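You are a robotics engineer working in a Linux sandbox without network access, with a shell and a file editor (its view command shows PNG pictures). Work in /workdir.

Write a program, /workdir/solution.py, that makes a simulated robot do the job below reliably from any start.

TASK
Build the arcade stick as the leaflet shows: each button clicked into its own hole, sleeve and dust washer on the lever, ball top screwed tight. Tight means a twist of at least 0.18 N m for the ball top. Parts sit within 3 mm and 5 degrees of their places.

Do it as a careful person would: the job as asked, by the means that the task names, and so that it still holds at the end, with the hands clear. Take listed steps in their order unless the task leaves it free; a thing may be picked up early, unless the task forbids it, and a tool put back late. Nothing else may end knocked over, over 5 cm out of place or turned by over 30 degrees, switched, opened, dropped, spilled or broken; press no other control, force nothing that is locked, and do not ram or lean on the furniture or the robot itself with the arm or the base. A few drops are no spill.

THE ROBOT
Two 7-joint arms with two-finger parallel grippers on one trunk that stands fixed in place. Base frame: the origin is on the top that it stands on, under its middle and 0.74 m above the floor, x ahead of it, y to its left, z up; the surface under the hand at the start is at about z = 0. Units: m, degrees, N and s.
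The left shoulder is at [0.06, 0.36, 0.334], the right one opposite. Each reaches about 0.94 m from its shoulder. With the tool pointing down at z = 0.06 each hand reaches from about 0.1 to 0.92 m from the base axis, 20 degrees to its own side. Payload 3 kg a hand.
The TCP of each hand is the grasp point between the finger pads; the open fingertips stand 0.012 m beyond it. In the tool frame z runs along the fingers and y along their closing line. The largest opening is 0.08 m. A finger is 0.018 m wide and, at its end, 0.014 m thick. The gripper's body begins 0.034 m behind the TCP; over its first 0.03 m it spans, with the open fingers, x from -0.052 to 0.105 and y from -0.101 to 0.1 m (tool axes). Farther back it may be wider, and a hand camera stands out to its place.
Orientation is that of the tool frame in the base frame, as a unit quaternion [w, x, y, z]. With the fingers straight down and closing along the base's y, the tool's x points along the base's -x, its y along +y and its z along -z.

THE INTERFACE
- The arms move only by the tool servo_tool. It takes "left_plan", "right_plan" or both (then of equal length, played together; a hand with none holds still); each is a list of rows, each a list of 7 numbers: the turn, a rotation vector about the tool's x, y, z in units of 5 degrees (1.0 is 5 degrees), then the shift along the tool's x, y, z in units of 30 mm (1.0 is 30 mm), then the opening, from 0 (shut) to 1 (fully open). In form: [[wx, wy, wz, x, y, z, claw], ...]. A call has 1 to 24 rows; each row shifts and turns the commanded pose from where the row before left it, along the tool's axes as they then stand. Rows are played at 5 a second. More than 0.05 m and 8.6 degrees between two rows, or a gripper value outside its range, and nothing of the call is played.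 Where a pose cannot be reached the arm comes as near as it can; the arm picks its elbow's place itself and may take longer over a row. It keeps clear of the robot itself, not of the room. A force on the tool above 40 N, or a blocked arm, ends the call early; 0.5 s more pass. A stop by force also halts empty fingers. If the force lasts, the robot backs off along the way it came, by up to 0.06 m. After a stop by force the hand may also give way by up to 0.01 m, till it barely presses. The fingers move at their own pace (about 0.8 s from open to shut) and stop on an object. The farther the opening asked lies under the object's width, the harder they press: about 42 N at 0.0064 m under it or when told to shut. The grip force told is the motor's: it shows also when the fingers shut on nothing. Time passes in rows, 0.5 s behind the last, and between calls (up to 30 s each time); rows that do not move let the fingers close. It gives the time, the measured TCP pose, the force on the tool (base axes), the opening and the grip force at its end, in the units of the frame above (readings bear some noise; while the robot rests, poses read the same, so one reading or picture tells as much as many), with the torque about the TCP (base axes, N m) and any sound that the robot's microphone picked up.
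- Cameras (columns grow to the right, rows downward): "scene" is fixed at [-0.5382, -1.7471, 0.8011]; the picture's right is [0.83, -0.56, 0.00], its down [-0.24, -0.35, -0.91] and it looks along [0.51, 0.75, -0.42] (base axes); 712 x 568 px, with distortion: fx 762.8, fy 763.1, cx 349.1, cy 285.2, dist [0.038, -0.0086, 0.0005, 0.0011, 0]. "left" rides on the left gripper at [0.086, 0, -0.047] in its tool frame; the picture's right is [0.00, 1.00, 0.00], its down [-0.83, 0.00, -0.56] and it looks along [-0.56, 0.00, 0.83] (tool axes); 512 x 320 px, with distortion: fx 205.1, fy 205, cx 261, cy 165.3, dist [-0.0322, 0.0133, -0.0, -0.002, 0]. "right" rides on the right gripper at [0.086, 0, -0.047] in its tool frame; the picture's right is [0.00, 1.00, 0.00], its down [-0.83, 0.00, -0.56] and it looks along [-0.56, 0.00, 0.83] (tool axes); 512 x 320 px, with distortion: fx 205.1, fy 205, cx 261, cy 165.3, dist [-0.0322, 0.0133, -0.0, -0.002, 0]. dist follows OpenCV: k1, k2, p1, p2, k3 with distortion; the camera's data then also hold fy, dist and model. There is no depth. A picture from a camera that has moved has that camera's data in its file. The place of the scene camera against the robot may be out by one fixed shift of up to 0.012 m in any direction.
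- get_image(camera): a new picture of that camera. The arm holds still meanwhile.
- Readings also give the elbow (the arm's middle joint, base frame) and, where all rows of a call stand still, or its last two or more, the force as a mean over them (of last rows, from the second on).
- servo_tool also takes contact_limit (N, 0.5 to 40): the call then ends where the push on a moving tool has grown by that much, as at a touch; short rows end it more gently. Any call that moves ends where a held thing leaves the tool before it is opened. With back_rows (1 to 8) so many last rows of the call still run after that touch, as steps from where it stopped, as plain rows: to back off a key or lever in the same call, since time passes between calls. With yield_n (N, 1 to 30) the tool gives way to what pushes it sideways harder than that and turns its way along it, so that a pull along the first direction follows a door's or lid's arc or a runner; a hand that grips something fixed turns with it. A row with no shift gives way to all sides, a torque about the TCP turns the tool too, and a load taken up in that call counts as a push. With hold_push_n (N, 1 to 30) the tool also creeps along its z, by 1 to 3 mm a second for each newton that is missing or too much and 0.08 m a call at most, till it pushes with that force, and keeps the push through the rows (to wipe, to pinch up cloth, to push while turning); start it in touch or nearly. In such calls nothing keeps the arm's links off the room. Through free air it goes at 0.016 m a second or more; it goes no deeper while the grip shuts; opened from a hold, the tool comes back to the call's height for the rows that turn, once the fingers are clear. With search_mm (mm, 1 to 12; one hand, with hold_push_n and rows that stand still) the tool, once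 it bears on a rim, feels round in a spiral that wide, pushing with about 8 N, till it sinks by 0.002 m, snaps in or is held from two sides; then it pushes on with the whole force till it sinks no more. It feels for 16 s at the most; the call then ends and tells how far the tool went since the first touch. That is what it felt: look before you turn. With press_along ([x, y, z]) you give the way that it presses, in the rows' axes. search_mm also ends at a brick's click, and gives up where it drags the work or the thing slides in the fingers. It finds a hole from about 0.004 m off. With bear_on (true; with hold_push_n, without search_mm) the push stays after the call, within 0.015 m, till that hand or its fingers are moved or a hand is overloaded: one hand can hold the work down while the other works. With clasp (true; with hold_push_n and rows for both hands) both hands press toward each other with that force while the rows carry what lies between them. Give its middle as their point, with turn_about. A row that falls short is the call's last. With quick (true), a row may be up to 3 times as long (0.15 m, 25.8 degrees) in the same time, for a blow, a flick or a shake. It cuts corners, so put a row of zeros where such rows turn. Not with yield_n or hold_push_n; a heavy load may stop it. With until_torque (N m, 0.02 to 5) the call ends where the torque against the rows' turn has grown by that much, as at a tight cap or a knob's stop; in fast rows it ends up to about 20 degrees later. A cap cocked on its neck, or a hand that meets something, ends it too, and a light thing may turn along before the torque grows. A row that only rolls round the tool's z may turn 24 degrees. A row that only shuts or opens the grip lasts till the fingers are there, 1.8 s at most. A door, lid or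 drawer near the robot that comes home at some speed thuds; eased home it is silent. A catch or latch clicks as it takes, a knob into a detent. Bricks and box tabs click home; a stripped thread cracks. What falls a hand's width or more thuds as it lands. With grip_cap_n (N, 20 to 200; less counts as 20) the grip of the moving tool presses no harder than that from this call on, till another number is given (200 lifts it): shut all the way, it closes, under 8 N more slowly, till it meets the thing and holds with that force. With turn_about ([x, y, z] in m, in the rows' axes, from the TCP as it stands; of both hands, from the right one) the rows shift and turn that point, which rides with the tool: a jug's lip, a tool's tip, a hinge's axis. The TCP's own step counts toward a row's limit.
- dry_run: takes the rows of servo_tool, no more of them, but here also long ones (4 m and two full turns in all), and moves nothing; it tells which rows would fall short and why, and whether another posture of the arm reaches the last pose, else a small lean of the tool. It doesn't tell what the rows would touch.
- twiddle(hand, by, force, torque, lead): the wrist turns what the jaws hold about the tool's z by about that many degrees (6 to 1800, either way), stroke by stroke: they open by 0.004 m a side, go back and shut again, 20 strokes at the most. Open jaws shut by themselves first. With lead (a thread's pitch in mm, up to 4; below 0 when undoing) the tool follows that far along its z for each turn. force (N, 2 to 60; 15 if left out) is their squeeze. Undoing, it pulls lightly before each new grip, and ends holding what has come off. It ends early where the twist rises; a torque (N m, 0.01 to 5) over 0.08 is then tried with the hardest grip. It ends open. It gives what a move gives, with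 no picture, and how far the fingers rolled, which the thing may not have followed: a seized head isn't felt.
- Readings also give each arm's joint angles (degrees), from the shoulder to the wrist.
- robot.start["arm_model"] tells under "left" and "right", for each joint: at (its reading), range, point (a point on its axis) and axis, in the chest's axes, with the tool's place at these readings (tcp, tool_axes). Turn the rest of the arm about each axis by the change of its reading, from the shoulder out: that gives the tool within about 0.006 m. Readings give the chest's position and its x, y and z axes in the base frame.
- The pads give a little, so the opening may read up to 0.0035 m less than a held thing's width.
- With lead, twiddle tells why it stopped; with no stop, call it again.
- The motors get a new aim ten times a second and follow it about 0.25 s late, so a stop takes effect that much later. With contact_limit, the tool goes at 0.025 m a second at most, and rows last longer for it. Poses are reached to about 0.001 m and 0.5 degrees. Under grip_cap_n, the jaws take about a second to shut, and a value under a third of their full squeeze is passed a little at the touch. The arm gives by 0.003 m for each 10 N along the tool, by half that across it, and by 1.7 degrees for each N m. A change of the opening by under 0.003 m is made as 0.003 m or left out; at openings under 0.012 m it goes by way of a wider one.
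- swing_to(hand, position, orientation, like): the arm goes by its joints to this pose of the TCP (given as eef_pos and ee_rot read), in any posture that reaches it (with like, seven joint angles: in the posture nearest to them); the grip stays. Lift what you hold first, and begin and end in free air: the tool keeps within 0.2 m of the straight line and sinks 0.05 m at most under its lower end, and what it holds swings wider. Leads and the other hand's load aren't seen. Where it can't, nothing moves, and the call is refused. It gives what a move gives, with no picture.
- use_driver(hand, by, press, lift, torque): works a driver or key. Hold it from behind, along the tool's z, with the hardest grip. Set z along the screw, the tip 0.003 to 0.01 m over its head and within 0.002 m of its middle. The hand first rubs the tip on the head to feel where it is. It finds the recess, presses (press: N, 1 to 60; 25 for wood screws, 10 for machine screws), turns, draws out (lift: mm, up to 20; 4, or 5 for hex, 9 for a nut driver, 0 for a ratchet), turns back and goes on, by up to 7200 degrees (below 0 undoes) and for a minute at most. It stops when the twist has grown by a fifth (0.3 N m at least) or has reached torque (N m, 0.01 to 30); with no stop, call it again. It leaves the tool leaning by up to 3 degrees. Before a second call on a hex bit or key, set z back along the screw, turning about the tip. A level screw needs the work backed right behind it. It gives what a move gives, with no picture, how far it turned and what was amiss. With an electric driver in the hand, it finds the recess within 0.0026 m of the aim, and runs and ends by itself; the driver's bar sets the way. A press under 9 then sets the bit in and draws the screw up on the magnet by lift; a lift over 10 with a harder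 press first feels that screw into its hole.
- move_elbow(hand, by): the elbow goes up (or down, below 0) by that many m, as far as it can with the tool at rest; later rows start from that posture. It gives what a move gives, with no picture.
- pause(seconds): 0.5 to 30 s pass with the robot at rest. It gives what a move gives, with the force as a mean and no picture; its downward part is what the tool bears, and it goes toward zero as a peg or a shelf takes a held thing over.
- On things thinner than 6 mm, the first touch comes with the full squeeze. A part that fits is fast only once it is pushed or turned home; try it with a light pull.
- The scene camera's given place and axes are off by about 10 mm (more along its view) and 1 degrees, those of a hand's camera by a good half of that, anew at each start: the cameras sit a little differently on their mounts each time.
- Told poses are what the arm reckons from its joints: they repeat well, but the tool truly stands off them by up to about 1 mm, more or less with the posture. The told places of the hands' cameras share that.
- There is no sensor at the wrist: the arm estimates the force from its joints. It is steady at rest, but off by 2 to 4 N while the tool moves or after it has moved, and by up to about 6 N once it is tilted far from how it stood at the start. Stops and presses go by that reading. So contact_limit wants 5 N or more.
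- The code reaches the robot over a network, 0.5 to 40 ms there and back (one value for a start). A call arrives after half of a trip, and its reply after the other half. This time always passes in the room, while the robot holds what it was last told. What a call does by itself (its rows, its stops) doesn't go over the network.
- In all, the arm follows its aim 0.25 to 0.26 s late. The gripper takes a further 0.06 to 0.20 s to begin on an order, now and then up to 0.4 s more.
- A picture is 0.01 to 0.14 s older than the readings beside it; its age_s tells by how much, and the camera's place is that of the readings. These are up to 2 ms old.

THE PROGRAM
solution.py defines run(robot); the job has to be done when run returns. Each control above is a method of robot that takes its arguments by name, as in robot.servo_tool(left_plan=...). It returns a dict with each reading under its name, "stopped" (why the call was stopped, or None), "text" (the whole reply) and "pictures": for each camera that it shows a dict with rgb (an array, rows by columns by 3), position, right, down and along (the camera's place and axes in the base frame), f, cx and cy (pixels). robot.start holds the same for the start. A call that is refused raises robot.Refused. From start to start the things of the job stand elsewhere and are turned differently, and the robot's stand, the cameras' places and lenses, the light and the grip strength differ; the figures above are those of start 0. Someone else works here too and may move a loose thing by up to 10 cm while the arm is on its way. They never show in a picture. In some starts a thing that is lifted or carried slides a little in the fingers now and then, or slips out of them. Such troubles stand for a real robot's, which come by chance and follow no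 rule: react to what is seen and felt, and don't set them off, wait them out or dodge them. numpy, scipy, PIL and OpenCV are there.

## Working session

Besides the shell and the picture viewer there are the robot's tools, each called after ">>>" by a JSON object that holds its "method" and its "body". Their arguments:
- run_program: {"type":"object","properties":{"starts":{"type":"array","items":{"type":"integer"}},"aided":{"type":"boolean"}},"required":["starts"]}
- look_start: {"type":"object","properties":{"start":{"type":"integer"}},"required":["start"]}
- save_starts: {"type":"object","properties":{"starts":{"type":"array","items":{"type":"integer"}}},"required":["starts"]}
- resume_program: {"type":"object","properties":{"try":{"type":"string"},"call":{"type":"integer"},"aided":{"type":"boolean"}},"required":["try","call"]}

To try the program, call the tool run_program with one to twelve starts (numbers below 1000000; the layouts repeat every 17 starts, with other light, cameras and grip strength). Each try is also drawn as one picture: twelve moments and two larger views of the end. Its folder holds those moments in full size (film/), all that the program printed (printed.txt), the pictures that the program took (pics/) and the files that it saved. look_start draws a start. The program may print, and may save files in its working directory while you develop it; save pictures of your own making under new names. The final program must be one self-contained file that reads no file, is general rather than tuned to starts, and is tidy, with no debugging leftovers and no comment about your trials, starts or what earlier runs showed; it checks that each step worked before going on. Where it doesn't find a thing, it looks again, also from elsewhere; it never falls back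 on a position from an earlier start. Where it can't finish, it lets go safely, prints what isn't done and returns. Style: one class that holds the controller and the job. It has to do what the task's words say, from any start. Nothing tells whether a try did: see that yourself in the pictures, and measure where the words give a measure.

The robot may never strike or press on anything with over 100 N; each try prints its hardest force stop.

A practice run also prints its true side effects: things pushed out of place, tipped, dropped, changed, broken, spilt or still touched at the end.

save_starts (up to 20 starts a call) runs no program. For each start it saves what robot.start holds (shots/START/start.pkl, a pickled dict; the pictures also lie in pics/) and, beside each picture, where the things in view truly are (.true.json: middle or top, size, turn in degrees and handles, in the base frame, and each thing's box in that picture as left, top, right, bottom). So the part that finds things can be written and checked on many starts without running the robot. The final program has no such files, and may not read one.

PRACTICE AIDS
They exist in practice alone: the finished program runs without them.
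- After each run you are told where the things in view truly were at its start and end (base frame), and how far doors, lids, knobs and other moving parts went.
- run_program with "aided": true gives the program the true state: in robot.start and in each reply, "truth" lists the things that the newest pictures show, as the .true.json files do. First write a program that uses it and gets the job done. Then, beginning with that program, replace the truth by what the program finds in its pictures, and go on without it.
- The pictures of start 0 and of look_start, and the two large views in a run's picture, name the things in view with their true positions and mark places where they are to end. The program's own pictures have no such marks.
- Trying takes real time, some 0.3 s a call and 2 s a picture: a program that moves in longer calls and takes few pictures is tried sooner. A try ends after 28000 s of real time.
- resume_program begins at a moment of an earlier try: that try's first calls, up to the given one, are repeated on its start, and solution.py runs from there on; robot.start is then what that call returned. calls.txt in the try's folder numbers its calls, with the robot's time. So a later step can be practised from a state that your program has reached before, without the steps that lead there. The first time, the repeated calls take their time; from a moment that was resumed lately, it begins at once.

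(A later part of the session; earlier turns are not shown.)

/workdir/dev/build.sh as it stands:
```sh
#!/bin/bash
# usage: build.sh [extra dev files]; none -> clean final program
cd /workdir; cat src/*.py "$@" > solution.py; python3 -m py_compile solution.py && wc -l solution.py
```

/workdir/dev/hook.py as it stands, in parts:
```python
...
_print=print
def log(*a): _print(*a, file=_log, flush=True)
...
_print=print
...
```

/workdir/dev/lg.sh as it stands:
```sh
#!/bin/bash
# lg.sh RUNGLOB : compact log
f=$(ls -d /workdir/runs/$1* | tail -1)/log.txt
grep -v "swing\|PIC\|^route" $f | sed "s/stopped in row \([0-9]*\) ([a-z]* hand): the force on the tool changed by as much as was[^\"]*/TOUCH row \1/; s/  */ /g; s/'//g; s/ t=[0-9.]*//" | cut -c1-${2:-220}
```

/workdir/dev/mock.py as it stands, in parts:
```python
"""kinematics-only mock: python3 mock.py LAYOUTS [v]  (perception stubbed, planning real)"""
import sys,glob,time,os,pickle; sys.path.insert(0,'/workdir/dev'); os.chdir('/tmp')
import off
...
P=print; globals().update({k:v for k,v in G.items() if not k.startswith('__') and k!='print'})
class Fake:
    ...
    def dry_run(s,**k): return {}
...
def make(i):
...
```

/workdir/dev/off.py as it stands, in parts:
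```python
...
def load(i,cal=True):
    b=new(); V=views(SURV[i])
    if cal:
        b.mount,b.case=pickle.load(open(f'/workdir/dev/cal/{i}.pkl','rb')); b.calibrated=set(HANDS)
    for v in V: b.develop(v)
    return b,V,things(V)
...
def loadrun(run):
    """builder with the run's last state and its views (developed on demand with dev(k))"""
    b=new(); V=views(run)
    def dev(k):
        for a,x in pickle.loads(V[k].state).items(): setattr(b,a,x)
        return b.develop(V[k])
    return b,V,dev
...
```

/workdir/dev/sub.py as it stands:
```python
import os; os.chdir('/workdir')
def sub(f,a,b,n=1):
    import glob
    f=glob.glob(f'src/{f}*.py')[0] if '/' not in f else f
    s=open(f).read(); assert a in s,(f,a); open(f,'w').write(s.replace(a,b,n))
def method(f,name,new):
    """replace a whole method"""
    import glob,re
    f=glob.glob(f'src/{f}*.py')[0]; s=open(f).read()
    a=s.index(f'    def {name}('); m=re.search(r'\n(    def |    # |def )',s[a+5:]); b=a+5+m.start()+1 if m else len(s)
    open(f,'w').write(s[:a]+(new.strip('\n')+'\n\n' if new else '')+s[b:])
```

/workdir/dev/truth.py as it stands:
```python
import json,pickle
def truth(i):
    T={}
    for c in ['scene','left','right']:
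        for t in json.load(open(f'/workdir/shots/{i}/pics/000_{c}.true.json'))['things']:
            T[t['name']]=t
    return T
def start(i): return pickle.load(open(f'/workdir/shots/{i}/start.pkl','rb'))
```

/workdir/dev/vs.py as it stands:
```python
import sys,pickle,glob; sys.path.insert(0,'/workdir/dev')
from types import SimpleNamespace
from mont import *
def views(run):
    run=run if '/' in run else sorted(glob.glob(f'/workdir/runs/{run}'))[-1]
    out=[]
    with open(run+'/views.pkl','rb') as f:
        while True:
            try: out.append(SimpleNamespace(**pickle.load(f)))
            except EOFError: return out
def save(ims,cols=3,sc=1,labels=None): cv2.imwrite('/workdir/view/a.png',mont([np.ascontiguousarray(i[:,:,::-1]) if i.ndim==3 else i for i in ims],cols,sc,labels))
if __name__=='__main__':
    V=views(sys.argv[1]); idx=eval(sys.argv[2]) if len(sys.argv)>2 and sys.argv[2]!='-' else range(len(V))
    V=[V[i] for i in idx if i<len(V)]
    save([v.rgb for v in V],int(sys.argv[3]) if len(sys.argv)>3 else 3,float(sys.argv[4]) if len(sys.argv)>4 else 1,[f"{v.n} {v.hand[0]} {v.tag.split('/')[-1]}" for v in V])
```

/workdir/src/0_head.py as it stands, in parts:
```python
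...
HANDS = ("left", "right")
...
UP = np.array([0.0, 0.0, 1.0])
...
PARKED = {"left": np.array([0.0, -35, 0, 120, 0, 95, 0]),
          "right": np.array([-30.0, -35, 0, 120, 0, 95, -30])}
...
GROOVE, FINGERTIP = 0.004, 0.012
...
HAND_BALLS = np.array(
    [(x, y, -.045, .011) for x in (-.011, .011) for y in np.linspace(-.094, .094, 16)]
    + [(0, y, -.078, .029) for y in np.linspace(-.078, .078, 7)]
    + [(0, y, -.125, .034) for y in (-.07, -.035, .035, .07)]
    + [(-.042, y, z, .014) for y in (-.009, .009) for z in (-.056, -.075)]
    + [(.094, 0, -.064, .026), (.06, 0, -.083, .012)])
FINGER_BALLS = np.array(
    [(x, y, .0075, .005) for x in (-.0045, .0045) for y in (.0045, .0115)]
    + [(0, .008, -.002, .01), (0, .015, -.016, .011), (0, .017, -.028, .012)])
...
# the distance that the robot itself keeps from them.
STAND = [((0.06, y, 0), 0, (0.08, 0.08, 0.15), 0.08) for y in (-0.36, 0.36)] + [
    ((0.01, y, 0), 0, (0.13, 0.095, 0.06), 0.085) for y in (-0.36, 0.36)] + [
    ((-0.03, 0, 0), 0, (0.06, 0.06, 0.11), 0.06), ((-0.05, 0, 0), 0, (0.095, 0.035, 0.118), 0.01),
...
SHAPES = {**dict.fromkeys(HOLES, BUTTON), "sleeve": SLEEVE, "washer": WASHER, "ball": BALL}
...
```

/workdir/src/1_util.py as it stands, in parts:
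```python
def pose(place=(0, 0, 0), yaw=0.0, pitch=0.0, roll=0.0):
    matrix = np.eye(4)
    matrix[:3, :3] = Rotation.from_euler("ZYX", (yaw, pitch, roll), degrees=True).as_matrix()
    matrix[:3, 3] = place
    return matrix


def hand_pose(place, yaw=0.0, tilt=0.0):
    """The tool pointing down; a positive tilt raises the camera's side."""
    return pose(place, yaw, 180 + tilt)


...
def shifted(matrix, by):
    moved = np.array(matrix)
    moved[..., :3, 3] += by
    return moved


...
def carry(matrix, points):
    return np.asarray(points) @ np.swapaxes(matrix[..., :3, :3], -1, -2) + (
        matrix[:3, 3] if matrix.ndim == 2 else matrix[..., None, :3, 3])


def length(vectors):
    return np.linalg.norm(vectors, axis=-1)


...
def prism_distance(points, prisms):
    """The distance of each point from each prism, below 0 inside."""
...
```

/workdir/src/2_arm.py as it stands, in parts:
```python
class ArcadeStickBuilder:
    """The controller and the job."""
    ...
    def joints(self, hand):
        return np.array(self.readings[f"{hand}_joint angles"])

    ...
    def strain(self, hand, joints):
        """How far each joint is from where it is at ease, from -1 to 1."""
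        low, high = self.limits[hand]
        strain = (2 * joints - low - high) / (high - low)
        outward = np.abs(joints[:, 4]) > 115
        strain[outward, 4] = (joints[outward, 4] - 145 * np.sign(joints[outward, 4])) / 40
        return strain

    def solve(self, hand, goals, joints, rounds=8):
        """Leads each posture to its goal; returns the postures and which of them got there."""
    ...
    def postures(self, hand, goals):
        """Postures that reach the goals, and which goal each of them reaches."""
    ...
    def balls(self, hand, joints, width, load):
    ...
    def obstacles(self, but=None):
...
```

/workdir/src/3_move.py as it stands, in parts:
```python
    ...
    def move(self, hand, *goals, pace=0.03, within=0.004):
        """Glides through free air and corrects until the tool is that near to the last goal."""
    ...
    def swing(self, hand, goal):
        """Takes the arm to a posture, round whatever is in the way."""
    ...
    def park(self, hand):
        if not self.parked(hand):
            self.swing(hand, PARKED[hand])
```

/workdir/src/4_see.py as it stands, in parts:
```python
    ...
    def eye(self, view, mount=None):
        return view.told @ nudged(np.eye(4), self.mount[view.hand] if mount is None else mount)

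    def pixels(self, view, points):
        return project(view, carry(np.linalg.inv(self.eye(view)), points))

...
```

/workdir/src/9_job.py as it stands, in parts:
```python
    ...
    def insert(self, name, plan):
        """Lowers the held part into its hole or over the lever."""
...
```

```bash
cd /workdir && awk '/===== sleeve/{f=1} f' runs/019_start3/log.txt | grep -v "^route" | sed 's/F \[.*T \[[^]]*\]//; s/  */ /g' | cut -c1-230 | sed -n 1,48p
```

```text
===== sleeve call 220 pic 51
 #221 t=311.3 swing r n0 [ 0.2206 -0.4531 0.1283] w 0.0 ('dq 1', [-97.0, -41.0, 68.0, 171.0, 50.0, 76.0, -14.0]) 
 #222 PIC 51 right inst2/install/advance/locate
 #223 t=312.5 swing r n0 [ 0.2639 -0.4314 0.1667] w 0.0 ('dq 2', [-86.0, -43.0, 61.0, 166.0, 46.0, 82.0, -5.0]) 
 #224 t=315.7 swing r n0 [ 0.2485 -0.3697 0.466 ] w 0.0 ('dq 0', [2.0, -46.0, 5.0, 138.0, -9.0, 119.0, -22.0]) 
 #225 t=317.3 swing r n0 [ 0.2446 -0.38 0.2487] w 0.0 ('dq 1', [2.0, -42.0, 3.0, 168.0, -9.0, 85.0, -17.0]) 
 #226 PIC 52 right inst2/install/advance/locate
fit_part [0.1s] sleeve 2 [ 0.2081 -0.2573 0.0321] d [2.1 6.7 6.1] lean 0 met [0.2 0.18] TRUE [0.197, -0.401, 0.015] tilt 0 yaw -27.0 z [0.0, 0.03]
fit_part [0.1s] sleeve 2 [ 0.2119 -0.2479 0.015 ] d [3.9 9.5 0. ] lean 0 met [0.33 0.2 ] TRUE [0.197, -0.401, 0.015] tilt 0 yaw -27.0 z [0.0, 0.03]
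fit_part [0.1s] sleeve 2 [ 0.1996 -0.4002 -0.0068] d [ 1.6 -0.2 -32.8] lean 0 met [0.48 0.3 ] TRUE [0.197, -0.401, 0.015] tilt 0 yaw -27.0 z [0.0, 0.03]
fit_part [0.1s] sleeve 2 [ 0.1999 -0.3999 0.015 ] d [ 0.3 0.4 -0. ] lean 0 met [0.38 0.28] TRUE [0.197, -0.401, 0.015] tilt 0 yaw -27.0 z [0.0, 0.03]
 #227 t=320.7 swing r n0 [ 0.23 -0.4467 0.1314] w 0.0 ('dq 4', [-75.0, -26.0, 46.0, 172.0, 32.0, 64.0, -5.0]) 
 #228 PIC 53 right inst2/install/advance/locate
 #229 t=323.9 swing r n0 [ 0.24 -0.3707 0.2513] w 0.0 ('dq 0', [9.0, -45.0, 2.0, 169.0, -12.0, 86.0, -21.0]) 
 #230 PIC 54 right inst2/install/advance/locate
fit_part [0.1s] sleeve 2 [ 0.2122 -0.2367 0.0085] d [ 6.2 -16.7 4.5] lean 0 met [0.18 0.35] TRUE [0.197, -0.401, 0.015] tilt 0 yaw -27.0 z [0.0, 0.03]
fit_part [0.1s] sleeve 2 [ 0.2126 -0.2412 0.015 ] d [ 0.5 -4.5 -0. ] lean 0 met [0.17 0.35] TRUE [0.197, -0.401, 0.015] tilt 0 yaw -27.0 z [0.0, 0.03]
 #231 t=326.4 swing r n0 [ 0.3632 -0.5353 0.5486] w 0.0 ('dq 0', [-30.0, -35.0, 0.0, 120.0, 0.0, 95.0, -30.0]) 
 #232 t=328.7 swing l n0 [0.3999 0.233 0.1535] w 0.08 ('dq 0', [20.0, -11.0, 1.0, 162.0, -3.0, 30.0, -55.0]) 
 #233 PIC 55 left inst2/install/advance/locate
 #234 t=331.9 swing l n0 [0.3946 0.2191 0.1536] w 0.08 ('dq 2', [17.0, -11.0, 6.0, 162.0, 6.0, 30.0, 50.0]) 
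 #235 PIC 56 left inst2/install/advance/locate
fit_part [0.0s] sleeve 2 [ 0.413 0.245 -0.004] d [ 3. 1. -8.] lean 0 met [0.12 0.1 ] TRUE [0.197, -0.401, 0.015] tilt 0 yaw -27.0 z [0.0, 0.03]
fit_part [0.1s] sleeve 2 [0.4151 0.2449 0.015 ] d [ 2.2 -0.1 -0. ] lean 0 met [0.05 0.08] TRUE [0.197, -0.401, 0.015] tilt 0 yaw -27.0 z [0.0, 0.03]
fit_part [0.0s] sleeve 2 [ 0.4162 0.2989 -0.0049] d [ 6.2 -1.1 -8.9] lean 0 met [0.35 0.22] TRUE [0.197, -0.401, 0.015] tilt 0 yaw -27.0 z [0.0, 0.03]
fit_part [0.1s] sleeve 2 [0.414 0.2994 0.015 ] d [-2.1 0.5 -0. ] lean 0 met [0.25 0.1 ] TRUE [0.197, -0.401, 0.015] tilt 0 yaw -27.0 z [0.0, 0.03]
 #236 t=335.4 swing l n0 [ 0.2163 -0.1904 0.1746] w 0.08 ('dq 0', [68.0, 17.0, 6.0, 121.0, -5.0, 44.0, -43.0]) 
 #237 PIC 57 left inst2/install/advance/locate
 #238 t=336.9 swing l n0 [ 0.32 -0.1866 0.2349] w 0.08 ('dq 1', [62.0, 18.0, 3.0, 108.0, -1.0, 58.0, -15.0]) 
 REFUSED swing_to it found no way there; nothing moved [ 64. 30. 7. 107. 14. 53. 51.] [ 0.222 -0.225 0.13 ]
 #239 t=340.3 servo l n11 [ 0.2222 -0.2251 0.1292] w 0.08 
 #240 PIC 58 left inst2/install/advance/locate
fit_part [0.0s] sleeve 2 [ 0.1973 -0.4019 0.014 ] d [-0.7 2.1 -2. ] lean 0 met [0.9 0.9] TRUE [0.197, -0.401, 0.015] tilt 0 yaw -27.0 z [0.0, 0.03]
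fit_part [0.1s] sleeve 2 [ 0.1973 -0.4011 0.015 ] d [-0. 0.8 -0. ] lean 0 met [0.88 0.82] TRUE [0.197, -0.401, 0.015] tilt 0 yaw -27.0 z [0.0, 0.03]
plan_grasp [0.7s] right 10.4 yaw -240 tilt -6 [ -1. 5. -32. 168. -158. -14. 5.]
 #241 t=342.7 servo r n2 [ 0.3633 -0.5349 0.5484] w 0.03 
 #242 t=343.7 swing l n0 [ 0.2482 -0.198 0.1958] w 0.08 ('dq 0', [54.0, 22.0, 14.0, 109.0, 10.0, 60.0, 52.0]) 
 #243 t=346.0 swing l n0 [0.4097 0.3602 0.549 ] w 0.08 ('dq 0', [0.0, -35.0, -0.0, 120.0, 0.0, 95.0, 0.0]) 
 #244 t=347.4 swing r n0 [ 0.4822 -0.6324 0.4513] w 0.03 ('dq 1', [-28.0, -15.0, -2.0, 119.0, -7.0, 69.0, -20.0]) 
 #245 t=351.2 swing r n0 [ 0.3854 -0.4773 0.273 ] w 0.03 ('dq 4', [-48.0, -33.0, 16.0, 160.0, -136.0, -15.0, 11.0]) 
 REFUSED swing_to it found no way there; nothing moved [ -1. 5. -32. 168. -158. -14. 5.] [ 0.199 -0.404 0.078]
 #246 t=354.0 servo r n11 [ 0.1985 -0.4032 0.0791] w 0.03 
 DRY right hand would fall short: row 1, 2 (row 1: the arm would meet the robot's body; short by 0.025 m and 0.0 degrees; no clear posture reaches the last pose from here; it does with the tool turned by [
SAY sleeve: the right arm would fall short
 #248 t=355.3 servo r n9 [ 0.1988 -0.4037 0.0915] w 0.03 {'contact_limit': 12} {'right hand out of reach, approached as far as the arm can': "row 4 (row 4: the arm would meet the robot's body; short by 0.003 m and 0.0 degrees)"}
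 #249 t=358.6 swing r n0 [ 0.3191 -0.6606 0.2965] w 0.03 ('dq 4', [-76.0, -30.0, 16.0, 157.0, -126.0, -6.0, -10.0]) 
 #250 t=362.7 swing r n0 [ 0.2323 -0.4451 0.1297] w 0.03 ('dq 4', [-51.0, -19.0, 20.0, 172.0, 19.0, 59.0, 3.0]) 
 #251 PIC 59 right inst2/install/advance/locate
```

```bash
cd /workdir && cat dev/e9.py; cat > dev/e10.py <<'E'

def run(robot):
    b=ArcadeStickBuilder(robot); out=[]; Z=np.zeros((0,4))
    try:
        for hand in HANDS:
            tool=b.tool(hand); b.move(hand,shifted(tool,max(.4-tool[2,3],.01)*UP))
        b.park('right'); b.park('left')
        for h in ('left','right'):
            for base in (0,180):
                W0=np.array([hand_pose((.27 if h=='left' else .24,-.36,.2),base+d,0) for d in (0,)])
                q,k=b.postures(h,W0)
                q=q[np.abs(q[:,4])>100] if h=='right' else q
                q=q[np.argmin(np.abs(b.strain(h,q)[:,6]))]
                try: b.swing(h,q)
                except RuntimeError as e: log(e); continue
                log(h,base,b.joints(h))
                for a,yaw,tilt,z in product((-35,0,30),(-75,-50,-25,0,25,50,75),(-15,0,15),(.03,.09)):
                    u=pose(yaw=a)[:3,0]; ds=np.arange(.3,.08,-.002)
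                    W=np.array([hand_pose(np.array([.06,-.36,z])+d*u,a+base+yaw,tilt) for d in ds])
                    fin=FINGER_BALLS+[0,.0225,0,0]; B=np.concatenate([HAND_BALLS,fin,fin*[1,-1,1,1]])
                    g=(prism_distance(carry(W,B[:,:3]),b.stand).min(2)-B[:,3]).min(1)
                    k=np.argmax(g<.036); W=W[k:k+21]
                    b.opening[h]=.045
                    rows=b.rows(h,[shifted(W[0],(.2-z)*UP+.01*u)]+list(W),1,179)
                    t=_tm.time(); r=robot.dry_run(**{h+'_plan':rows.tolist()})
                    out.append((h,(a,base+yaw,tilt,z),W,b.joints(h),r['text'],_tm.time()-t))
                _pk.dump(out,open('res.pkl','wb'))
            b.opening[h]=.08; b.park(h)
    except Exception: log(_tb.format_exc()); _print('EXC')
E
dev/build.sh dev/hook.py dev/e10.py
```

```text
def run(robot):
    b=ArcadeStickBuilder(robot); R=[]; t0=_tm.time()
    for h in HANDS: t=b.tool(h); b.move(h,shifted(t,[0,0,max(.40-t[2,3],.01)]))
    for h in HANDS: b.park(h)
    for h,tag,W,q,op in JOBS:
        if b.opening[h]!=op: b.grip(h,op)
        out=np.array([.12,0,0]); t=_tm.time()
        try: r=robot.dry_run(**{h+'_plan':b.rows(h,[shifted(W,out+.1*UP),shifted(W,out),W],9,179).tolist()})['text']
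        except robot.Refused as e: r='REF '+str(e)
        R.append((r,_tm.time()-t)); _pk.dump(R,open('res.pkl','wb'))
        if _tm.time()-t0>700: break
1351 solution.py
```

>>> {"method": "run_program", "body": {"starts": [2], "aided": true}}

```text
start 2: the program ran to its end; ended at 37 s after 267 calls; force stops 0; side effects: none; picture: runs/021_start2/film.png
truly, at the start (base frame, m): arcade stick case middle [0.35, -0.147, 0.044], turned -87.0 degrees; shaft sleeve middle [0.354, 0.024, 0.015], turned -176.0 degrees; dust washer middle [0.281, 0.086, 0.023], turned 89.0 degrees; orange arcade button middle [0.167, -0.045, 0.017], turned -52.0 degrees; pink arcade button middle [0.344, -0.341, 0.017], turned -83.0 degrees; white arcade button middle [0.2, -0.241, 0.017], turned 173.0 degrees; teal arcade button middle [0.215, -0.295, 0.017], turned 77.0 degrees; blue arcade button middle [0.25, -0.409, 0.017], turned -58.0 degrees; yellow arcade button middle [0.435, -0.336, 0.017], turned 170.0 degrees; ball top middle [0.234, 0.168, 0.017], turned 137.0 degrees; arcade stick leaflet middle [0.606, -0.164, 0.133], turned -83.0 degrees; gamepad leaflet middle [0.469, -0.66, 0.133], turned -90.0 degrees; peg block middle [0.281, 0.086, 0.014], turned -91.0 degrees; blue plug middle [0.414, 0.209, 0.006], turned 90.0 degrees; blue plug middle [0.414, 0.264, 0.006], turned 90.0 degrees; blue lead middle [0.294, 0.236, 0.003]
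truly, at the end (base frame, m): arcade stick case middle [0.35, -0.147, 0.044], turned -87.0 degrees; shaft sleeve middle [0.354, 0.024, 0.015], turned -176.0 degrees; dust washer middle [0.281, 0.086, 0.023], turned 89.0 degrees; orange arcade button middle [0.167, -0.045, 0.017], turned -52.0 degrees; pink arcade button middle [0.344, -0.341, 0.017], turned -83.0 degrees; white arcade button middle [0.2, -0.241, 0.017], turned 173.0 degrees; teal arcade button middle [0.215, -0.295, 0.017], turned 77.0 degrees; blue arcade button middle [0.25, -0.409, 0.017], turned -58.0 degrees; yellow arcade button middle [0.435, -0.336, 0.017], turned 170.0 degrees; ball top middle [0.234, 0.168, 0.017], turned 137.0 degrees
EXC
```

```bash
cd /workdir; tail -8 runs/021_start2/log.txt | cut -c1-200; cat > dev/t_probe3.py <<'E'
from mock import *
import re,collections
R=sum([pickle.load(open(f,'rb')) for f in sys.argv[1:]],[])
b=make(2)
fin=FINGER_BALLS+[0,.0225,0,0]; B=np.concatenate([HAND_BALLS,fin,fin*[1,-1,1,1]])
grp=lambda k:'body' if k<32 else 'body2' if k<39 else 'bulge' if k<43 else 'box' if k<47 else 'cam' if k<49 else 'fing'
D=collections.defaultdict(list)
for h,tag,W,q,t,s in R:
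    m=re.search(r'\(row (\d+): ([^;]*);',t)
    if not m: D['none'].append(str(tag)); continue
    k=int(m[1])-2
    if 'body' not in m[2] or k<0: D[m[2][:40]+str(k<0)].append(str(tag)); continue
    g=prism_distance(carry(W[k],B[:,:3]),b.stand)-B[:,3:]; i,j=np.unravel_index(g.argmin(),g.shape)
    D[h,grp(i),int(j),tag[3]].append('%.0f'%(g.min()*1e3)+'+'*(k==0))
P(R[5][4],R[5][5])
for k in sorted(D,key=str): P(k,len(D[k]),' '.join(sorted(D[k]))[:300])
E
cd dev; python3 t_probe3.py /workdir/runs/021_start2/res.pkl
```

```text
    q=q[np.argmin(np.abs(b.strain(h,q)[:,6]))]
        ~~~~~~~~~^^^^^^^^^^^^^^^^^^^^^^^^^^^^
    return _wrapfunc(a, 'argmin', axis=axis, out=out, **kwds)
    return bound(*args, **kwds)
ValueError: attempt to get argmin of an empty sequence

left hand would fall short: row 1, 2, 3, 4, 5, 6, 7, 8, 9, 10, 11, 12, 13, 14, 15, 16, 17, 18, 19, 20, 21, 22 (row 1: the arm would meet the other arm; short by 0.124 m and 105.0 degrees; no clear posture reaches the last pose from here) 0.9286162853240967
('left', 'body', 0, 0.03) 10 12 13 13 14 14 14 16 16 16 16
('left', 'body', 0, 0.09) 19 13 13 14 14 14 15 15 15 16 16 16 16 16 16 16 16 16 17 17
('left', 'body', 2, 0.03) 8 11 12 14 14 15 15 17 18
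('left', 'body2', 0, 0.03) 2 12 16
('left', 'box', 0, 0.03) 7 16 18 19 19 19 21 21
('left', 'box', 0, 0.09) 4 19 19 21 21
('left', 'bulge', 0, 0.03) 5 13 17 19 5 5
('left', 'cam', 0, 0.03) 10 10 13 13 13 14 14 6 8 8 9
('left', 'cam', 0, 0.09) 2 4 8
('left', 'cam', 2, 0.03) 2 6 7
none 3 (0, 0, 15, 0.09) (30, -25, 15, 0.09) (30, 0, 15, 0.09)
the arm is stretchedTrue 5 (-35, 25, 15, 0.03) (0, -75, 15, 0.03) (0, -75, 15, 0.09) (0, 105, -15, 0.03) (0, 105, -15, 0.09)
the arm would meet the other armFalse 32 (0, -25, 0, 0.09) (0, -25, 15, 0.09) (0, -50, 0, 0.03) (0, -50, 0, 0.09) (0, -50, 15, 0.03) (0, -50, 15, 0.09) (0, -75, 0, 0.09) (0, 0, 0, 0.09) (0, 105, 0, 0.09) (0, 130, -15, 0.03) (0, 130, -15, 0.09) (0, 130, 0, 0.03) (0, 130, 0, 0.09) (0, 155, -15, 0.03) (0, 155, -15, 0.09) (0, 180, -15, 0.03) (
the arm would meet the other armTrue 143 (-35, -25, -15, 0.03) (-35, -25, -15, 0.09) (-35, -25, 0, 0.03) (-35, -25, 0, 0.09) (-35, -25, 15, 0.03) (-35, -25, 15, 0.09) (-35, -50, -15, 0.03) (-35, -50, -15, 0.09) (-35, -50, 0, 0.03) (-35, -50, 0, 0.09) (-35, -50, 15, 0.03) (-35, -50, 15, 0.09) (-35, -75, -15, 0.03) (-35, -75, -15, 0.09) (-35
```

```bash
cd /workdir
python3 - <<'E'
import sys; sys.path.insert(0,'/workdir/dev')
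from sub import *
sub('0','''    + [(-.042, y, z, .014) for y in (-.009, .009) for z in (-.056, -.075)]
    + [(.094, 0, -.064, .026), (.06, 0, -.083, .012)])''','''    + [(-.044, y, z, .014) for y in (-.009, .009) for z in (-.056, -.075)]
    + [(x, y, z, .011) for y in (-.007, .007)
       for x, z in ((.099, -.054), (.107, -.066), (.095, -.074), (.087, -.062), (.06, -.083))])''')
sub('0','''(0.08, 0.08, 0.15), 0.08) for y in (-0.36, 0.36)] + [
    ((0.01, y, 0), 0, (0.13, 0.095, 0.06), 0.085)''','''(0.095, 0.095, 0.16), 0.095) for y in (-0.36, 0.36)] + [
    ((0.01, y, 0), 0, (0.142, 0.11, 0.07), 0.1)''')
E
cat > dev/t_opt.py <<'E'
from mock import *
rng=np.random.default_rng(0)
for i,n in((3,'sleeve'),(16,'orange'),(11,'orange'),(0,'blue')):
    b=make(i)
    for m in SHAPES:
        if m==n: break
        b.done.append(m)
    top=b.parts[n][:3,3].copy(); top[2]=.03 if n=='sleeve' else .033
    op=2*SHAPES[n].radius+.008; O=b.obstacles(n)
    fin=FINGER_BALLS+[0,op/2,0,0]; B=np.concatenate([HAND_BALLS,fin,fin*[1,-1,1,1]])
    for dxm,rm,over in((0,0,.012),(.006,0,.012),(.006,0,.005),(.011,0,.005),(.011,0,.009),(.006,12,.005)):
        C=np.array(list(product(range(0,360,5),range(-45,70,3),{-rm,0,rm},{-dxm,dxm})))
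        W=np.tile(np.eye(4),(len(C),1,1)); W[:,:3,:3]=Rotation.from_euler('ZYX',C[:,:3]+[0,180,0],degrees=True).as_matrix()
        W[:,:3,3]=top-over*UP-W[:,:3,2]*FINGERTIP-W[:,:3,0]*C[:,3:]
        c=carry(W,B[:,:3]); s=(prism_distance(c,b.stand).min(2)-B[:,3]).min(1); ok=s>-.01
        r=np.full(len(C),-1.); r[ok]=(np.minimum(prism_distance(c[ok],O).min(2),c[ok][...,2])-B[:,3]).min(1)
        m=np.minimum(s,r); k=np.argsort(-m)[:3]
        P(i,n,dxm,rm,over,*[f'{C[j].tolist()} s{s[j]*1e3:.0f} r{r[j]*1e3:.0f}' for j in k],'n',(m>.002).sum())
E
cd dev; python3 t_opt.py
```

```text
3 sleeve 0 0 0.012 [200, -9, 0, 0] s3 r4 [130, -9, 0, 0] s2 r4 [195, -9, 0, 0] s2 r4 n 2
3 sleeve 0.006 0 0.012 [200.0, -6.0, 0.0, -0.006] s5 r9 [130.0, -6.0, 0.0, -0.006] s4 r9 [195.0, -6.0, 0.0, -0.006] s3 r9 n 32
3 sleeve 0.006 0 0.005 [200.0, -9.0, 0.0, -0.006] s7 r10 [165.0, -9.0, 0.0, -0.006] s7 r10 [160.0, -9.0, 0.0, -0.006] s7 r10 n 58
3 sleeve 0.011 0 0.005 [165.0, -9.0, 0.0, -0.011] s12 r10 [125.0, -9.0, 0.0, -0.011] s10 r10 [200.0, -9.0, 0.0, -0.011] s11 r10 n 82
3 sleeve 0.011 0 0.009 [165.0, -6.0, 0.0, -0.011] s8 r12 [200.0, -6.0, 0.0, -0.011] s8 r12 [160.0, -6.0, 0.0, -0.011] s8 r12 n 50
3 sleeve 0.006 12 0.005 [190.0, -6.0, 12.0, -0.006] s10 r13 [195.0, -6.0, 12.0, -0.006] s12 r10 [195.0, -3.0, 12.0, -0.006] s10 r12 n 110
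16 orange 0 0 0.012 [140, -12, 0, 0] s-3 r1 [220, -12, 0, 0] s-4 r1 [215, -12, 0, 0] s-4 r1 n 0
16 orange 0.006 0 0.012 [180.0, -12.0, 0.0, -0.006] s1 r0 [185.0, -12.0, 0.0, -0.006] s0 r0 [175.0, -12.0, 0.0, -0.006] s1 r0 n 0
16 orange 0.006 0 0.005 [180.0, -12.0, 0.0, -0.006] s1 r7 [140.0, -15.0, 0.0, -0.006] s4 r1 [155.0, -15.0, 0.0, -0.006] s3 r1 n 0
16 orange 0.011 0 0.005 [180.0, -12.0, 0.0, -0.011] s6 r6 [175.0, -12.0, 0.0, -0.011] s5 r6 [185.0, -12.0, 0.0, -0.011] s5 r6 n 18
16 orange 0.011 0 0.009 [180.0, -9.0, 0.0, -0.011] s2 r8 [140.0, -12.0, 0.0, -0.011] s4 r2 [150.0, -12.0, 0.0, -0.011] s4 r2 n 18
16 orange 0.006 12 0.005 [195.0, -12.0, 12.0, -0.006] s4 r4 [165.0, -12.0, -12.0, -0.006] s4 r4 [190.0, -12.0, 12.0, -0.006] s3 r4 n 4
11 orange 0 0 0.012 [135, -33, 0, 0] s5 r5 [135, -36, 0, 0] s5 r3 [130, -33, 0, 0] s2 r4 n 3
11 orange 0.006 0 0.012 [350.0, 57.0, 0.0, -0.006] s7 r3 [135.0, -30.0, 0.0, -0.006] s6 r2 [135.0, -27.0, 0.0, -0.006] s2 r3 n 5
11 orange 0.006 0 0.005 [130.0, -30.0, 0.0, -0.006] s5 r8 [130.0, -33.0, 0.0, -0.006] s7 r5 [345.0, 57.0, 0.0, -0.006] s7 r4 n 16
11 orange 0.011 0 0.005 [330.0, 57.0, 0.0, -0.011] s6 r6 [130.0, -27.0, 0.0, -0.011] s6 r7 [345.0, 60.0, 0.0, -0.011] s9 r6 n 25
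11 orange 0.011 0 0.009 [340.0, 57.0, 0.0, -0.011] s5 r5 [350.0, 60.0, 0.0, -0.011] s6 r5 [345.0, 57.0, 0.0, -0.011] s4 r7 n 16
11 orange 0.006 12 0.005 [345.0, 57.0, -12.0, -0.006] s10 r10 [340.0, 57.0, -12.0, -0.006] s10 r10 [335.0, 57.0, -12.0, -0.006] s9 r8 n 56
0 blue 0 0 0.012 [130, -24, 0, 0] s7 r9 [125, -24, 0, 0] s7 r8 [130, -27, 0, 0] s11 r7 n 16
0 blue 0.006 0 0.012 [130.0, -30.0, 0.0, 0.006] s11 r9 [130.0, -21.0, 0.0, -0.006] s9 r7 [125.0, -30.0, 0.0, 0.006] s10 r7 n 49
0 blue 0.006 0 0.005 [130.0, -33.0, 0.0, 0.006] s13 r11 [125.0, -24.0, 0.0, -0.006] s12 r11 [130.0, -30.0, 0.0, 0.006] s11 r12 n 88
0 blue 0.011 0 0.005 [125.0, -21.0, 0.0, -0.011] s13 r11 [120.0, -21.0, 0.0, -0.011] s12 r10 [115.0, -21.0, 0.0, -0.011] s12 r10 n 99
0 blue 0.011 0 0.009 [130.0, -36.0, 0.0, 0.011] s9 r10 [125.0, -18.0, 0.0, -0.011] s9 r9 [120.0, -18.0, 0.0, -0.011] s9 r9 n 79
0 blue 0.006 12 0.005 [130.0, -30.0, 12.0, -0.006] s16 r16 [130.0, -33.0, 12.0, -0.006] s19 r13 [130.0, -27.0, 12.0, -0.006] s13 r16 n 229
```

```bash
cd /workdir && grep -v "^  #" runs/021_start2/log.txt | head -8 | cut -c1-200; cat > dev/t_probe4.py <<'E'
from mock import *
import re,collections
R=pickle.load(open('/workdir/runs/021_start2/res.pkl','rb'))
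b=make(2); Z=np.zeros((0,4)); D=collections.defaultdict(list)
for h,tag,W,q,t,s in R:
    m=re.search(r'\(row (\d+): ([^;]*);',t)
    if not m: continue
    k=int(m[1])-2
    if k<1: continue
    q=q[None]; u=pose(yaw=tag[0])[:3,0]
    for T in [shifted(W[0],(.2-tag[3])*UP+.01*u)]+list(W[:k+1:3])+[W[k]]: q,ok=b.solve(h,T[None],q,12)
    c,r=b.balls(h,q,.045,Z); f,fr=b.balls('right',PARKED['right'][None],.08,Z)
    o=(length(c[:,:,None]-f[0])-r[:,None]-fr)[0]; i,j=np.unravel_index(o.argmin(),o.shape)
    g=(prism_distance(c[0,10:],b.stand).min(1)-r[10:])
    if 'other' in m[2]: D['other',int(i),int(j)].append(round(o.min()*1e3))
    else: D['body: other gap'].append(round(o.min()*1e3)); D['body',int(g.argmin())+10].append(round(g.min()*1e3))
for k in sorted(D,key=str): P(k,sorted(D[k]))
E
cd dev; python3 t_probe4.py
```

```text
route [0.1s] 3
  REFUSED swing_to it found no way there; nothing moved [74. 45. -1. 71.  1. 64. 73.] [ 0.27 -0.36  0.2 ]
left 0 [ 35.8  68.3  70.5  67.7 -62.5  81.5  97.8]
route [0.2s] 4
  REFUSED swing_to it found no way there; nothing moved [  70.   45.    6.   71.   -5.   64. -104.] [ 0.27 -0.36  0.2 ]
left 180 [ 36.1  68.2  70.3  67.3 -61.9  81.8 -82.6]
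route [0.1s] 2
Traceback (most recent call last):
('body', 32) [-5, -4, -2, -1, -1, -1, -1, -1, 0, 0, 1, 1, 3]
('body', 47) [-3, -2, -2, 1, 1, 1, 1]
('body', 48) [-2, -2, -1, 1, 1, 1, 1, 3]
('body', 64) [-2, 0, 0, 0, 1, 2]
('body', 70) [-3, -2, -1, 0, 2]
('body', 71) [-10, -10, -2]
('body', 74) [2, 3]
('body', 75) [-1, 2, 2, 2, 4, 4]
('body', 77) [1, 1, 2, 4, 4]
('body', 80) [-9, -6, -6, -6, -5, -4, -3, -1, -1, -1, -1]
('body', 85) [-5, -5, -1]
('other', 30, 6) [-6, -6, -6]
('other', 64, 1) [39, 43]
('other', 70, 1) [39]
('other', 80, 1) [23, 39]
('other', 85, 1) [17, 27, 34]
body: other gap [2, 3, 3, 3, 5, 5, 5, 5, 12, 15, 15, 15, 19, 21, 22, 24, 24, 25, 28, 29, 30, 30, 30, 31, 33, 34, 34, 35, 36, 37, 37, 38, 39, 39, 39, 39, 39, 39, 40, 40, 40, 41, 41, 41, 41, 41, 41, 41, 41, 41, 42, 42, 42, 44, 45, 45, 47, 50, 50, 50, 52, 52, 52, 52, 52, 53, 54, 54, 56]
```

```bash
cd /workdir && for r in 3 4 16; do echo == $r; grep -B1 "^check_hold" runs/019_start$r/log.txt | grep -v "^--" | sed 's/\[[0-9.]*s\]//; s/TRUE.*//; s/  */ /g' | paste - - | sed 's/fit_part \([a-z]*\) 1 \[[^]]*\]/\1/; s/check_hold [a-z]*//' | cut -c1-170; done; dev/lg.sh 019_start4 200 | awk '/===== teal/{f=1} /===== yellow/{f=0} f' | grep -v "^fit\|^check" | tail -12
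```

```text
== 3
pink d [ 0.5 -0.5 0.3] lean 1 met [0.68] 	 held [ 0.6 -0. 3.8] slant 0 true [ 0.8 0.4 13.5] 1 w 0.0316 grip 32.3
pink d [ 0. -0.2 1.1] lean 0 met [0.73] 	 held [ 0.6 -0. 3.8] slant 0 true [ 1.3 -0.5 12.8] 1 w 0.0316 grip 33.0
teal d [ 0. -0.2 -0.3] lean 0 met [0.65] 	 held [0.5 0. 3.8] slant 6 true [ 0.1 0.3 13.1] 0 w 0.0321 grip 33.2
teal d [ 0. -0.1 -0.3] lean 0 met [0.67] 	 held [0.5 0. 3.8] slant 6 true [ 0.6 -0.2 13. ] 0 w 0.0321 grip 33.3
yellow d [ 0.3 -0.3 0.3] lean 0 met [0.61] 	 held [-0.1 -0. 4.3] slant 0 true [ 0.4 0.2 14.2] 0 w 0.0321 grip 33.0
yellow d [ 0.4 -0.1 -0.1] lean 0 met [0.48] 	 held [-0.1 -0. 4.3] slant 0 true [ 0.6 0.5 13.7] 0 w 0.0321 grip 32.9
blue d [ 0.6 -0. -0.5] lean 1 met [0.5] 	 held [0.7 0. 3.4] slant 0 true [ 0.6 0.1 12.3] 0 w 0.0321 grip 33.2
blue d [ 0. -0.2 -0. ] lean 0 met [0.61] 	 held [0.7 0. 3.4] slant 0 true [ 0.9 0.3 13.2] 0 w 0.0321 grip 32.9
orange d [ 0.2 -0.1 1.2] lean 1 met [0.57] 	 held [0. 0. 3.9] slant 0 true [ 1.2 0.3 12.7] 1 w 0.0315 grip 33.5
orange d [ 0.5 -0.1 0. ] lean 0 met [0.71] 	 held [0. 0. 3.9] slant 0 true [ 0.5 0.1 12.9] 0 w 0.0315 grip 32.9
white d [-0.3 -0.1 0.5] lean 0 met [0.83] 	 held [ 0.7 -0. 3.7] slant 6 true [ 0.7 0.7 13.2] 0 w 0.0315 grip 33.4
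white d [-0.2 0.2 0.3] lean 0 met [0.83] 	 held [ 0.7 -0. 3.7] slant 6 true [ 1.1 -0.1 13.6] 0 w 0.0315 grip 32.9
== 4
pink d [ 0. -0.2 1.1] lean 1 met [0.83] 	 held [-0.1 0. 4.3] slant 0 true [-0.6 0.1 13.2] 0 w 0.0315 grip 31.3
pink d [ 0.2 -0.3 0.2] lean 1 met [0.7] 	 held [-0.1 0. 4.3] slant 0 true [-0.2 0.3 13.2] 0 w 0.0315 grip 31.2
teal d [-0.6 0.2 0.2] lean 0 met [0.81] 	 held [-0.1 0. 4.4] slant 6 true [ 2.4 -0.3 13.7] 1 w 0.0321 grip 30.7
teal d [-0.4 0.2 0.7] lean 0 met [0.59] 	 held [-0.1 0. 4.4] slant 6 true [ 2.5 -0.1 13.2] 1 w 0.0321 grip 31.1
yellow d [-0.1 -0.5 -0.1] lean 1 met [0.61] 	 held [-0.2 -0. 3.7] slant 0 true [-0.5 -0.7 12.5] 0 w 0.0316 grip 30.8
yellow d [-0.1 -0.6 -0.3] lean 0 met [0.59] 	 held [-0.2 -0. 3.7] slant 0 true [-0.5 -0.6 13.1] 1 w 0.0316 grip 30.6
blue d [ 0.3 -0. -0.2] lean 0 met [0.5] 	 held [-0.3 0. 4.6] slant 0 true [-0.4 -0.3 13.8] 0 w 0.0321 grip 30.7
blue d [0.2 0.2 0.3] lean 0 met [0.81] 	 held [-0.3 0. 4.6] slant 0 true [-0.1 0.8 13.3] 0 w 0.0321 grip 31.0
orange d [-0.4 0.4 0.1] lean 0 met [0.56] 	 held [-0.3 -0. 3.9] slant 6 true [ 2.1 0.2 12.2] 1 w 0.0321 grip 31.1
orange d [-0.5 0.2 -0.1] lean 0 met [0.56] 	 held [-0.3 -0. 3.9] slant 6 true [ 2. 0.3 13. ] 1 w 0.0321 grip 30.8
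white d [ 0.2 -1.1 -0.5] lean 1 met [0.64] 	 held [0.6 0. 4.3] slant 0 true [ 0.5 -1.8 13.3] 1 w 0.0321 grip 31.0
white d [ 0.3 0.3 -0.5] lean 0 met [0.65] 	 held [0.6 0. 4.3] slant 0 true [ 2.1 -0.7 13.4] 0 w 0.0321 grip 31.4
sleeve d [-0.2 -0.6 -1.1] lean 0 met [0.7] 	 held [-0.1 0. 12.5] slant 0 true [-0.2 -0.5 12.6] 0 w 0.0131 grip 31.1
sleeve d [-0.2 -0.6 -0.7] lean 1 met [0.46] 	 held [-0.1 0. 12.5] slant 0 true [ 0.8 -0.4 12.1] 0 w 0.0131 grip 30.9
washer d [ 0.2 0.1 -0.4] lean 0 met [0.96] 	 held [-0.5 0. 3.9] slant 0 true [ 1.5 -0.7 4.2] 1 w 0.0345 grip 29.0
washer d [ 0.1 -0. -0.5] lean 0 met [0.54] 	 held [-0.5 0. 3.9] slant 0 true [ 0.4 -0.7 3.9] 2 w 0.0343 grip 27.9
ball d [-0.2 0.3 0.4] lean 0 met [0.83] 	 held [-0.1 0. 4.3] slant 0 true [ 1.2 -1.2 4.1] 112 w 0.0338 grip 31.1
ball d [-0.4 -0. 0.6] lean 0 met [0.46] 	 held [-0.1 0. 4.3] slant 0 true [1.3 0.2 4.3] 112 w 0.0338 grip 31.0
ball d [-0.4 0. 0.5] lean 0 met [0.35] 	 held [-0.1 0. 4.3] slant 0 true [1. 0.2 3.9] 111 w 0.0338 grip 31.0
ball d [-0.4 -0. 0.3] lean 0 met [0.48] 	 held [-0.1 0. 4.3] slant 0 true [ 0.4 -0.3 4.1] 112 w 0.0338 grip 30.8
ball d [-0.5 -0. 0.5] lean 0 met [0.38] 	 held [-0.1 0. 4.3] slant 0 true [ 0.8 -0.1 4.4] 112 w 0.0338 grip 31.7
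ball d [0. 0.2 1.4] lean 0 met [0.32] 	 held [-0.1 0. 4.3] slant 0 true [-3.9 -0.1 3.8] 112 w 0.0338 grip 31.0
ball d [-0.1 -0.1 2.2] lean 0 met [0.3] 	 held [-0.1 0. 4.3] slant 0 true [-6. 0.1 2.7] 112 w 0.0338 grip 31.1
ball d [-0.1 0.1 1.8] lean 0 met [0.2] 	 held [-0.1 0. 4.3] slant 0 true [-6.9 -0.1 3.8] 113 w 0.0337 grip 31.1
ball d [-0.1 -0.1 2.3] lean 0 met [0.29] 	 held [-0.1 0. 4.3] slant 0 true [-6.9 0.1 2.7] 113 w 0.0337 grip 30.9
ball d [-0.2 -0. 2.2] lean 0 met [0.21] 	 held [-0.1 0. 4.3] slant 0 true [-10.1 -0.2 3.1] 113 w 0.0333 grip 31.2
ball d [-0.1 0. 2. ] lean 0 met [0.3] 	 held [-0.1 0. 4.3] slant 0 true [-9.5 0.2 3.7] 113 w 0.0333 grip 30.7
ball d [-0. 0.1 2.2] lean 0 met [0.35] 	 held [-0.1 0. 4.3] slant 0 true [-9.8 -0.2 2.8] 113 w 0.0333 grip 30.8
ball d [0.1 0.2 1.3] lean 0 met [0.27] 	 held [-0.1 0. 4.3] slant 0 true [-9.6 -0.4 3.2] 113 w 0.0333 grip 30.4
== 16
pink d [0.1 0.4 0.2] lean 1 met [0.79] 	 held [ 0.5 -0. 3.6] slant 6 true [ 0.5 -0.5 13.3] 1 w 0.0311 grip 36.0
 #145 servo l n14 [ 0.1989 -0.2398 0.03 ] w 0.0492 F [0.2 1.2 1.5] T [0.02, -0.29, 0.19] {contact_limit: 9} 
 #146 servo l n1 [ 0.1977 -0.24 0.03 ] w 0.0492 F [-0.2 2. 2.4] T [0.01, -0.34, 0.14] 
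 #147 servo l n2 [ 0.1984 -0.2397 0.0302] w 0.0321 F [-0.1 1.3 2.6] T [0.04, -0.34, 0.07] 
 #148 servo l n8 [ 0.1998 -0.238 0.0789] w 0.0321 F [0.1 1.9 1.8] T [-0.22, -0.26, -0.03] 
 #154 servo l n3 [ 0.3657 -0.1591 0.0871] w 0.0321 F [-0.6 1. 2.7] T [0.1, -0.14, 0.21] 
 #155 servo l n11 [ 0.3669 -0.1598 0.0718] w 0.0316 F [0.1 1. 2.6] T [0.06, -0.12, 0.15] {contact_limit: 8} 
 #156 servo l n2 [ 0.3669 -0.1598 0.0717] w 0.0396 F [0. 0.9 2.6] T [0.07, -0.14, 0.15] 
 #157 servo l n4 [ 0.3668 -0.1596 0.1116] w 0.0396 F [-1.5 0.1 3. ] T [0.09, -0.29, 0.06] 
 #158 servo l n2 [ 0.3669 -0.1597 0.1116] w 0.0 F [-1.5 0.1 3. ] T [0.07, -0.28, 0.04] 
 #162 servo l n10 [ 0.367 -0.1586 0.0806] w 0.0 F [-0.2 2.6 2.3] T [-0.09, -0.15, 0.17] {contact_limit: 10} 
 #163 servo l n16 [ 0.3668 -0.1594 0.0735] w 0.0 F [-1.5 1.4 3.3] T [-0.02, -0.29, -0.06] {contact_limit: 24} {stopped: "TOUCH row 15", heard: snap, stopped in row 15 (left hand): "the force on the to
 #164 servo l n4 [ 0.3656 -0.1588 0.1087] w 0.0 F [-1.1 -0.1 1.6] T [0.12, -0.28, -0.1] 
```

```bash
cd /workdir && cat dev/off.py dev/state.py; grep -h "grip" runs/01[5-8]*/log.txt | tail -3 | cut -c1-200; awk '/===== ball/{f=1} f' runs/019_start4/log.txt | grep PIC | head -5; cat > dev/t_tmp.py <<'E'
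from off import *
b,V,dev=loadrun('019_start4')
import sys
ks=[k for k,v in enumerate(V)]
tiles=[]
for k in eval(sys.argv[1]):
    v=dev(k); t=[t for t in v.truth if t['name']=='ball top'][0]
    u=b.pixels(v,np.array([t['centre']]))[0].round().astype(int)
    im=cv2.copyMakeBorder(v.rgb,50,50,50,50,0)[u[1]:u[1]+100,u[0]:u[0]+100]
    tiles.append(cv2.resize(im,None,fx=3,fy=3,interpolation=cv2.INTER_CUBIC))
cv2.imwrite('/workdir/view/a.png',np.hstack(tiles)[...,::-1])
E
```

```text
"""offline harness"""
import sys,glob,time,os,pickle; sys.path.insert(0,'/workdir/dev')
from truth import *
from vs import views,save
exec(compile(''.join(open(f).read() for f in sorted(glob.glob('/workdir/src/*.py'))),'/workdir/solution.py','exec'))
np.set_printoptions(suppress=True,precision=2,linewidth=200)
SURV={i:(f'010_start{i}' if i<11 else f'011_start{i}' if i!=15 else '009_start15') for i in range(17)}
def short(n): return {'shaft':'sleeve','dust':'washer'}.get(n.split()[0],n.split()[0])
def things(V):
    T={}
    for v in V:
        for t in v.truth or []: T[t['name']]=t
    return T
def partsof(T): return {short(n):t for n,t in T.items() if any(k in n for k in('button','ball','washer','sleeve'))}
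def yawof(M): return np.degrees(np.arctan2(M[1,0],M[0,0]))
def new():
    b=ArcadeStickBuilder(SimpleNamespace(start=start(2))); return b
def load(i,cal=True):
    b=new(); V=views(SURV[i])
    if cal:
        b.mount,b.case=pickle.load(open(f'/workdir/dev/cal/{i}.pkl','rb')); b.calibrated=set(HANDS)
    for v in V: b.develop(v)
    return b,V,things(V)
def truepose(n,t):
    return pose(np.array(t['centre'])+[0,0,{'sleeve':0,'washer':0,'ball':-.0005}.get(n,.0258-.017)])
def overlay(b,n,v,F,size=256,half=None):
    c=b.pixels(v,F[:3,3]); pts=b.part_marks(n,v,np.linalg.inv(b.eye(v))@F)[0][0]; u=b.pixels(v,carry(F,pts))
    c=(u.max(0)+u.min(0))/2; half=half or abs(u-c).max()*1.4+2; k=size/2/half
    im=cv2.warpAffine(np.clip(v.image,0,255).astype(np.uint8),np.array([[k,0,size/2-k*c[0]],[0,k,size/2-k*c[1]]]),(size,size),flags=cv2.INTER_CUBIC)
    for p,s in zip(u,b.shown(v,u)): cv2.circle(im,tuple(((p-c)*k+size/2).round().astype(int)),1,(0,255,0) if s else (255,0,255),-1)
    return im
def loadrun(run):
    """builder with the run's last state and its views (developed on demand with dev(k))"""
    b=new(); V=views(run)
    def dev(k):
        for a,x in pickle.loads(V[k].state).items(): setattr(b,a,x)
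        return b.develop(V[k])
    return b,V,dev
def trueof(v,n):
    t=partsof(things([v])).get(n); return t and truepose(n,t)
"""state.py RUN PIC -> dev/st.py with restore(b); prints the call number"""
import sys,re,base64; sys.path.insert(0,'/workdir/dev')
from vs import views
run,k=sys.argv[1],int(sys.argv[2]); v=views(run)[k]
open('/workdir/dev/st.py','w').write(f"import base64 as _b64\ndef restore(b):\n    b.__dict__.update(_pk.loads(_b64.b64decode({base64.b64encode(v.state)!r})))\n    b.act('pause',seconds=.5)\n")
print([l for l in open(f'/workdir/runs/{run}/log.txt') if f' PIC {k} ' in l])
['stopped', 'text', 'time', 'left_eef_pos', 'left_ee_rot', 'left_ft_force', 'left_ft_torque', 'left_gripper_width', 'left_grip_force', 'left_joint angles', 'left_elbow', 'right_eef_pos', 'right_ee_rot
  #339 PIC 84 right inst2/install/advance/locate
  #343 PIC 85 right inst2/install/advance/locate
  #348 PIC 86 right /_inst2/install/advance/take
  #353 PIC 87 right /_inst2/install/advance/take
  #356 PIC 88 right inst2/install/advance/insert
```

```bash
cd /workdir/dev && python3 t_tmp.py '[84,85,86,87,88]'
```

```text
(no output)
```

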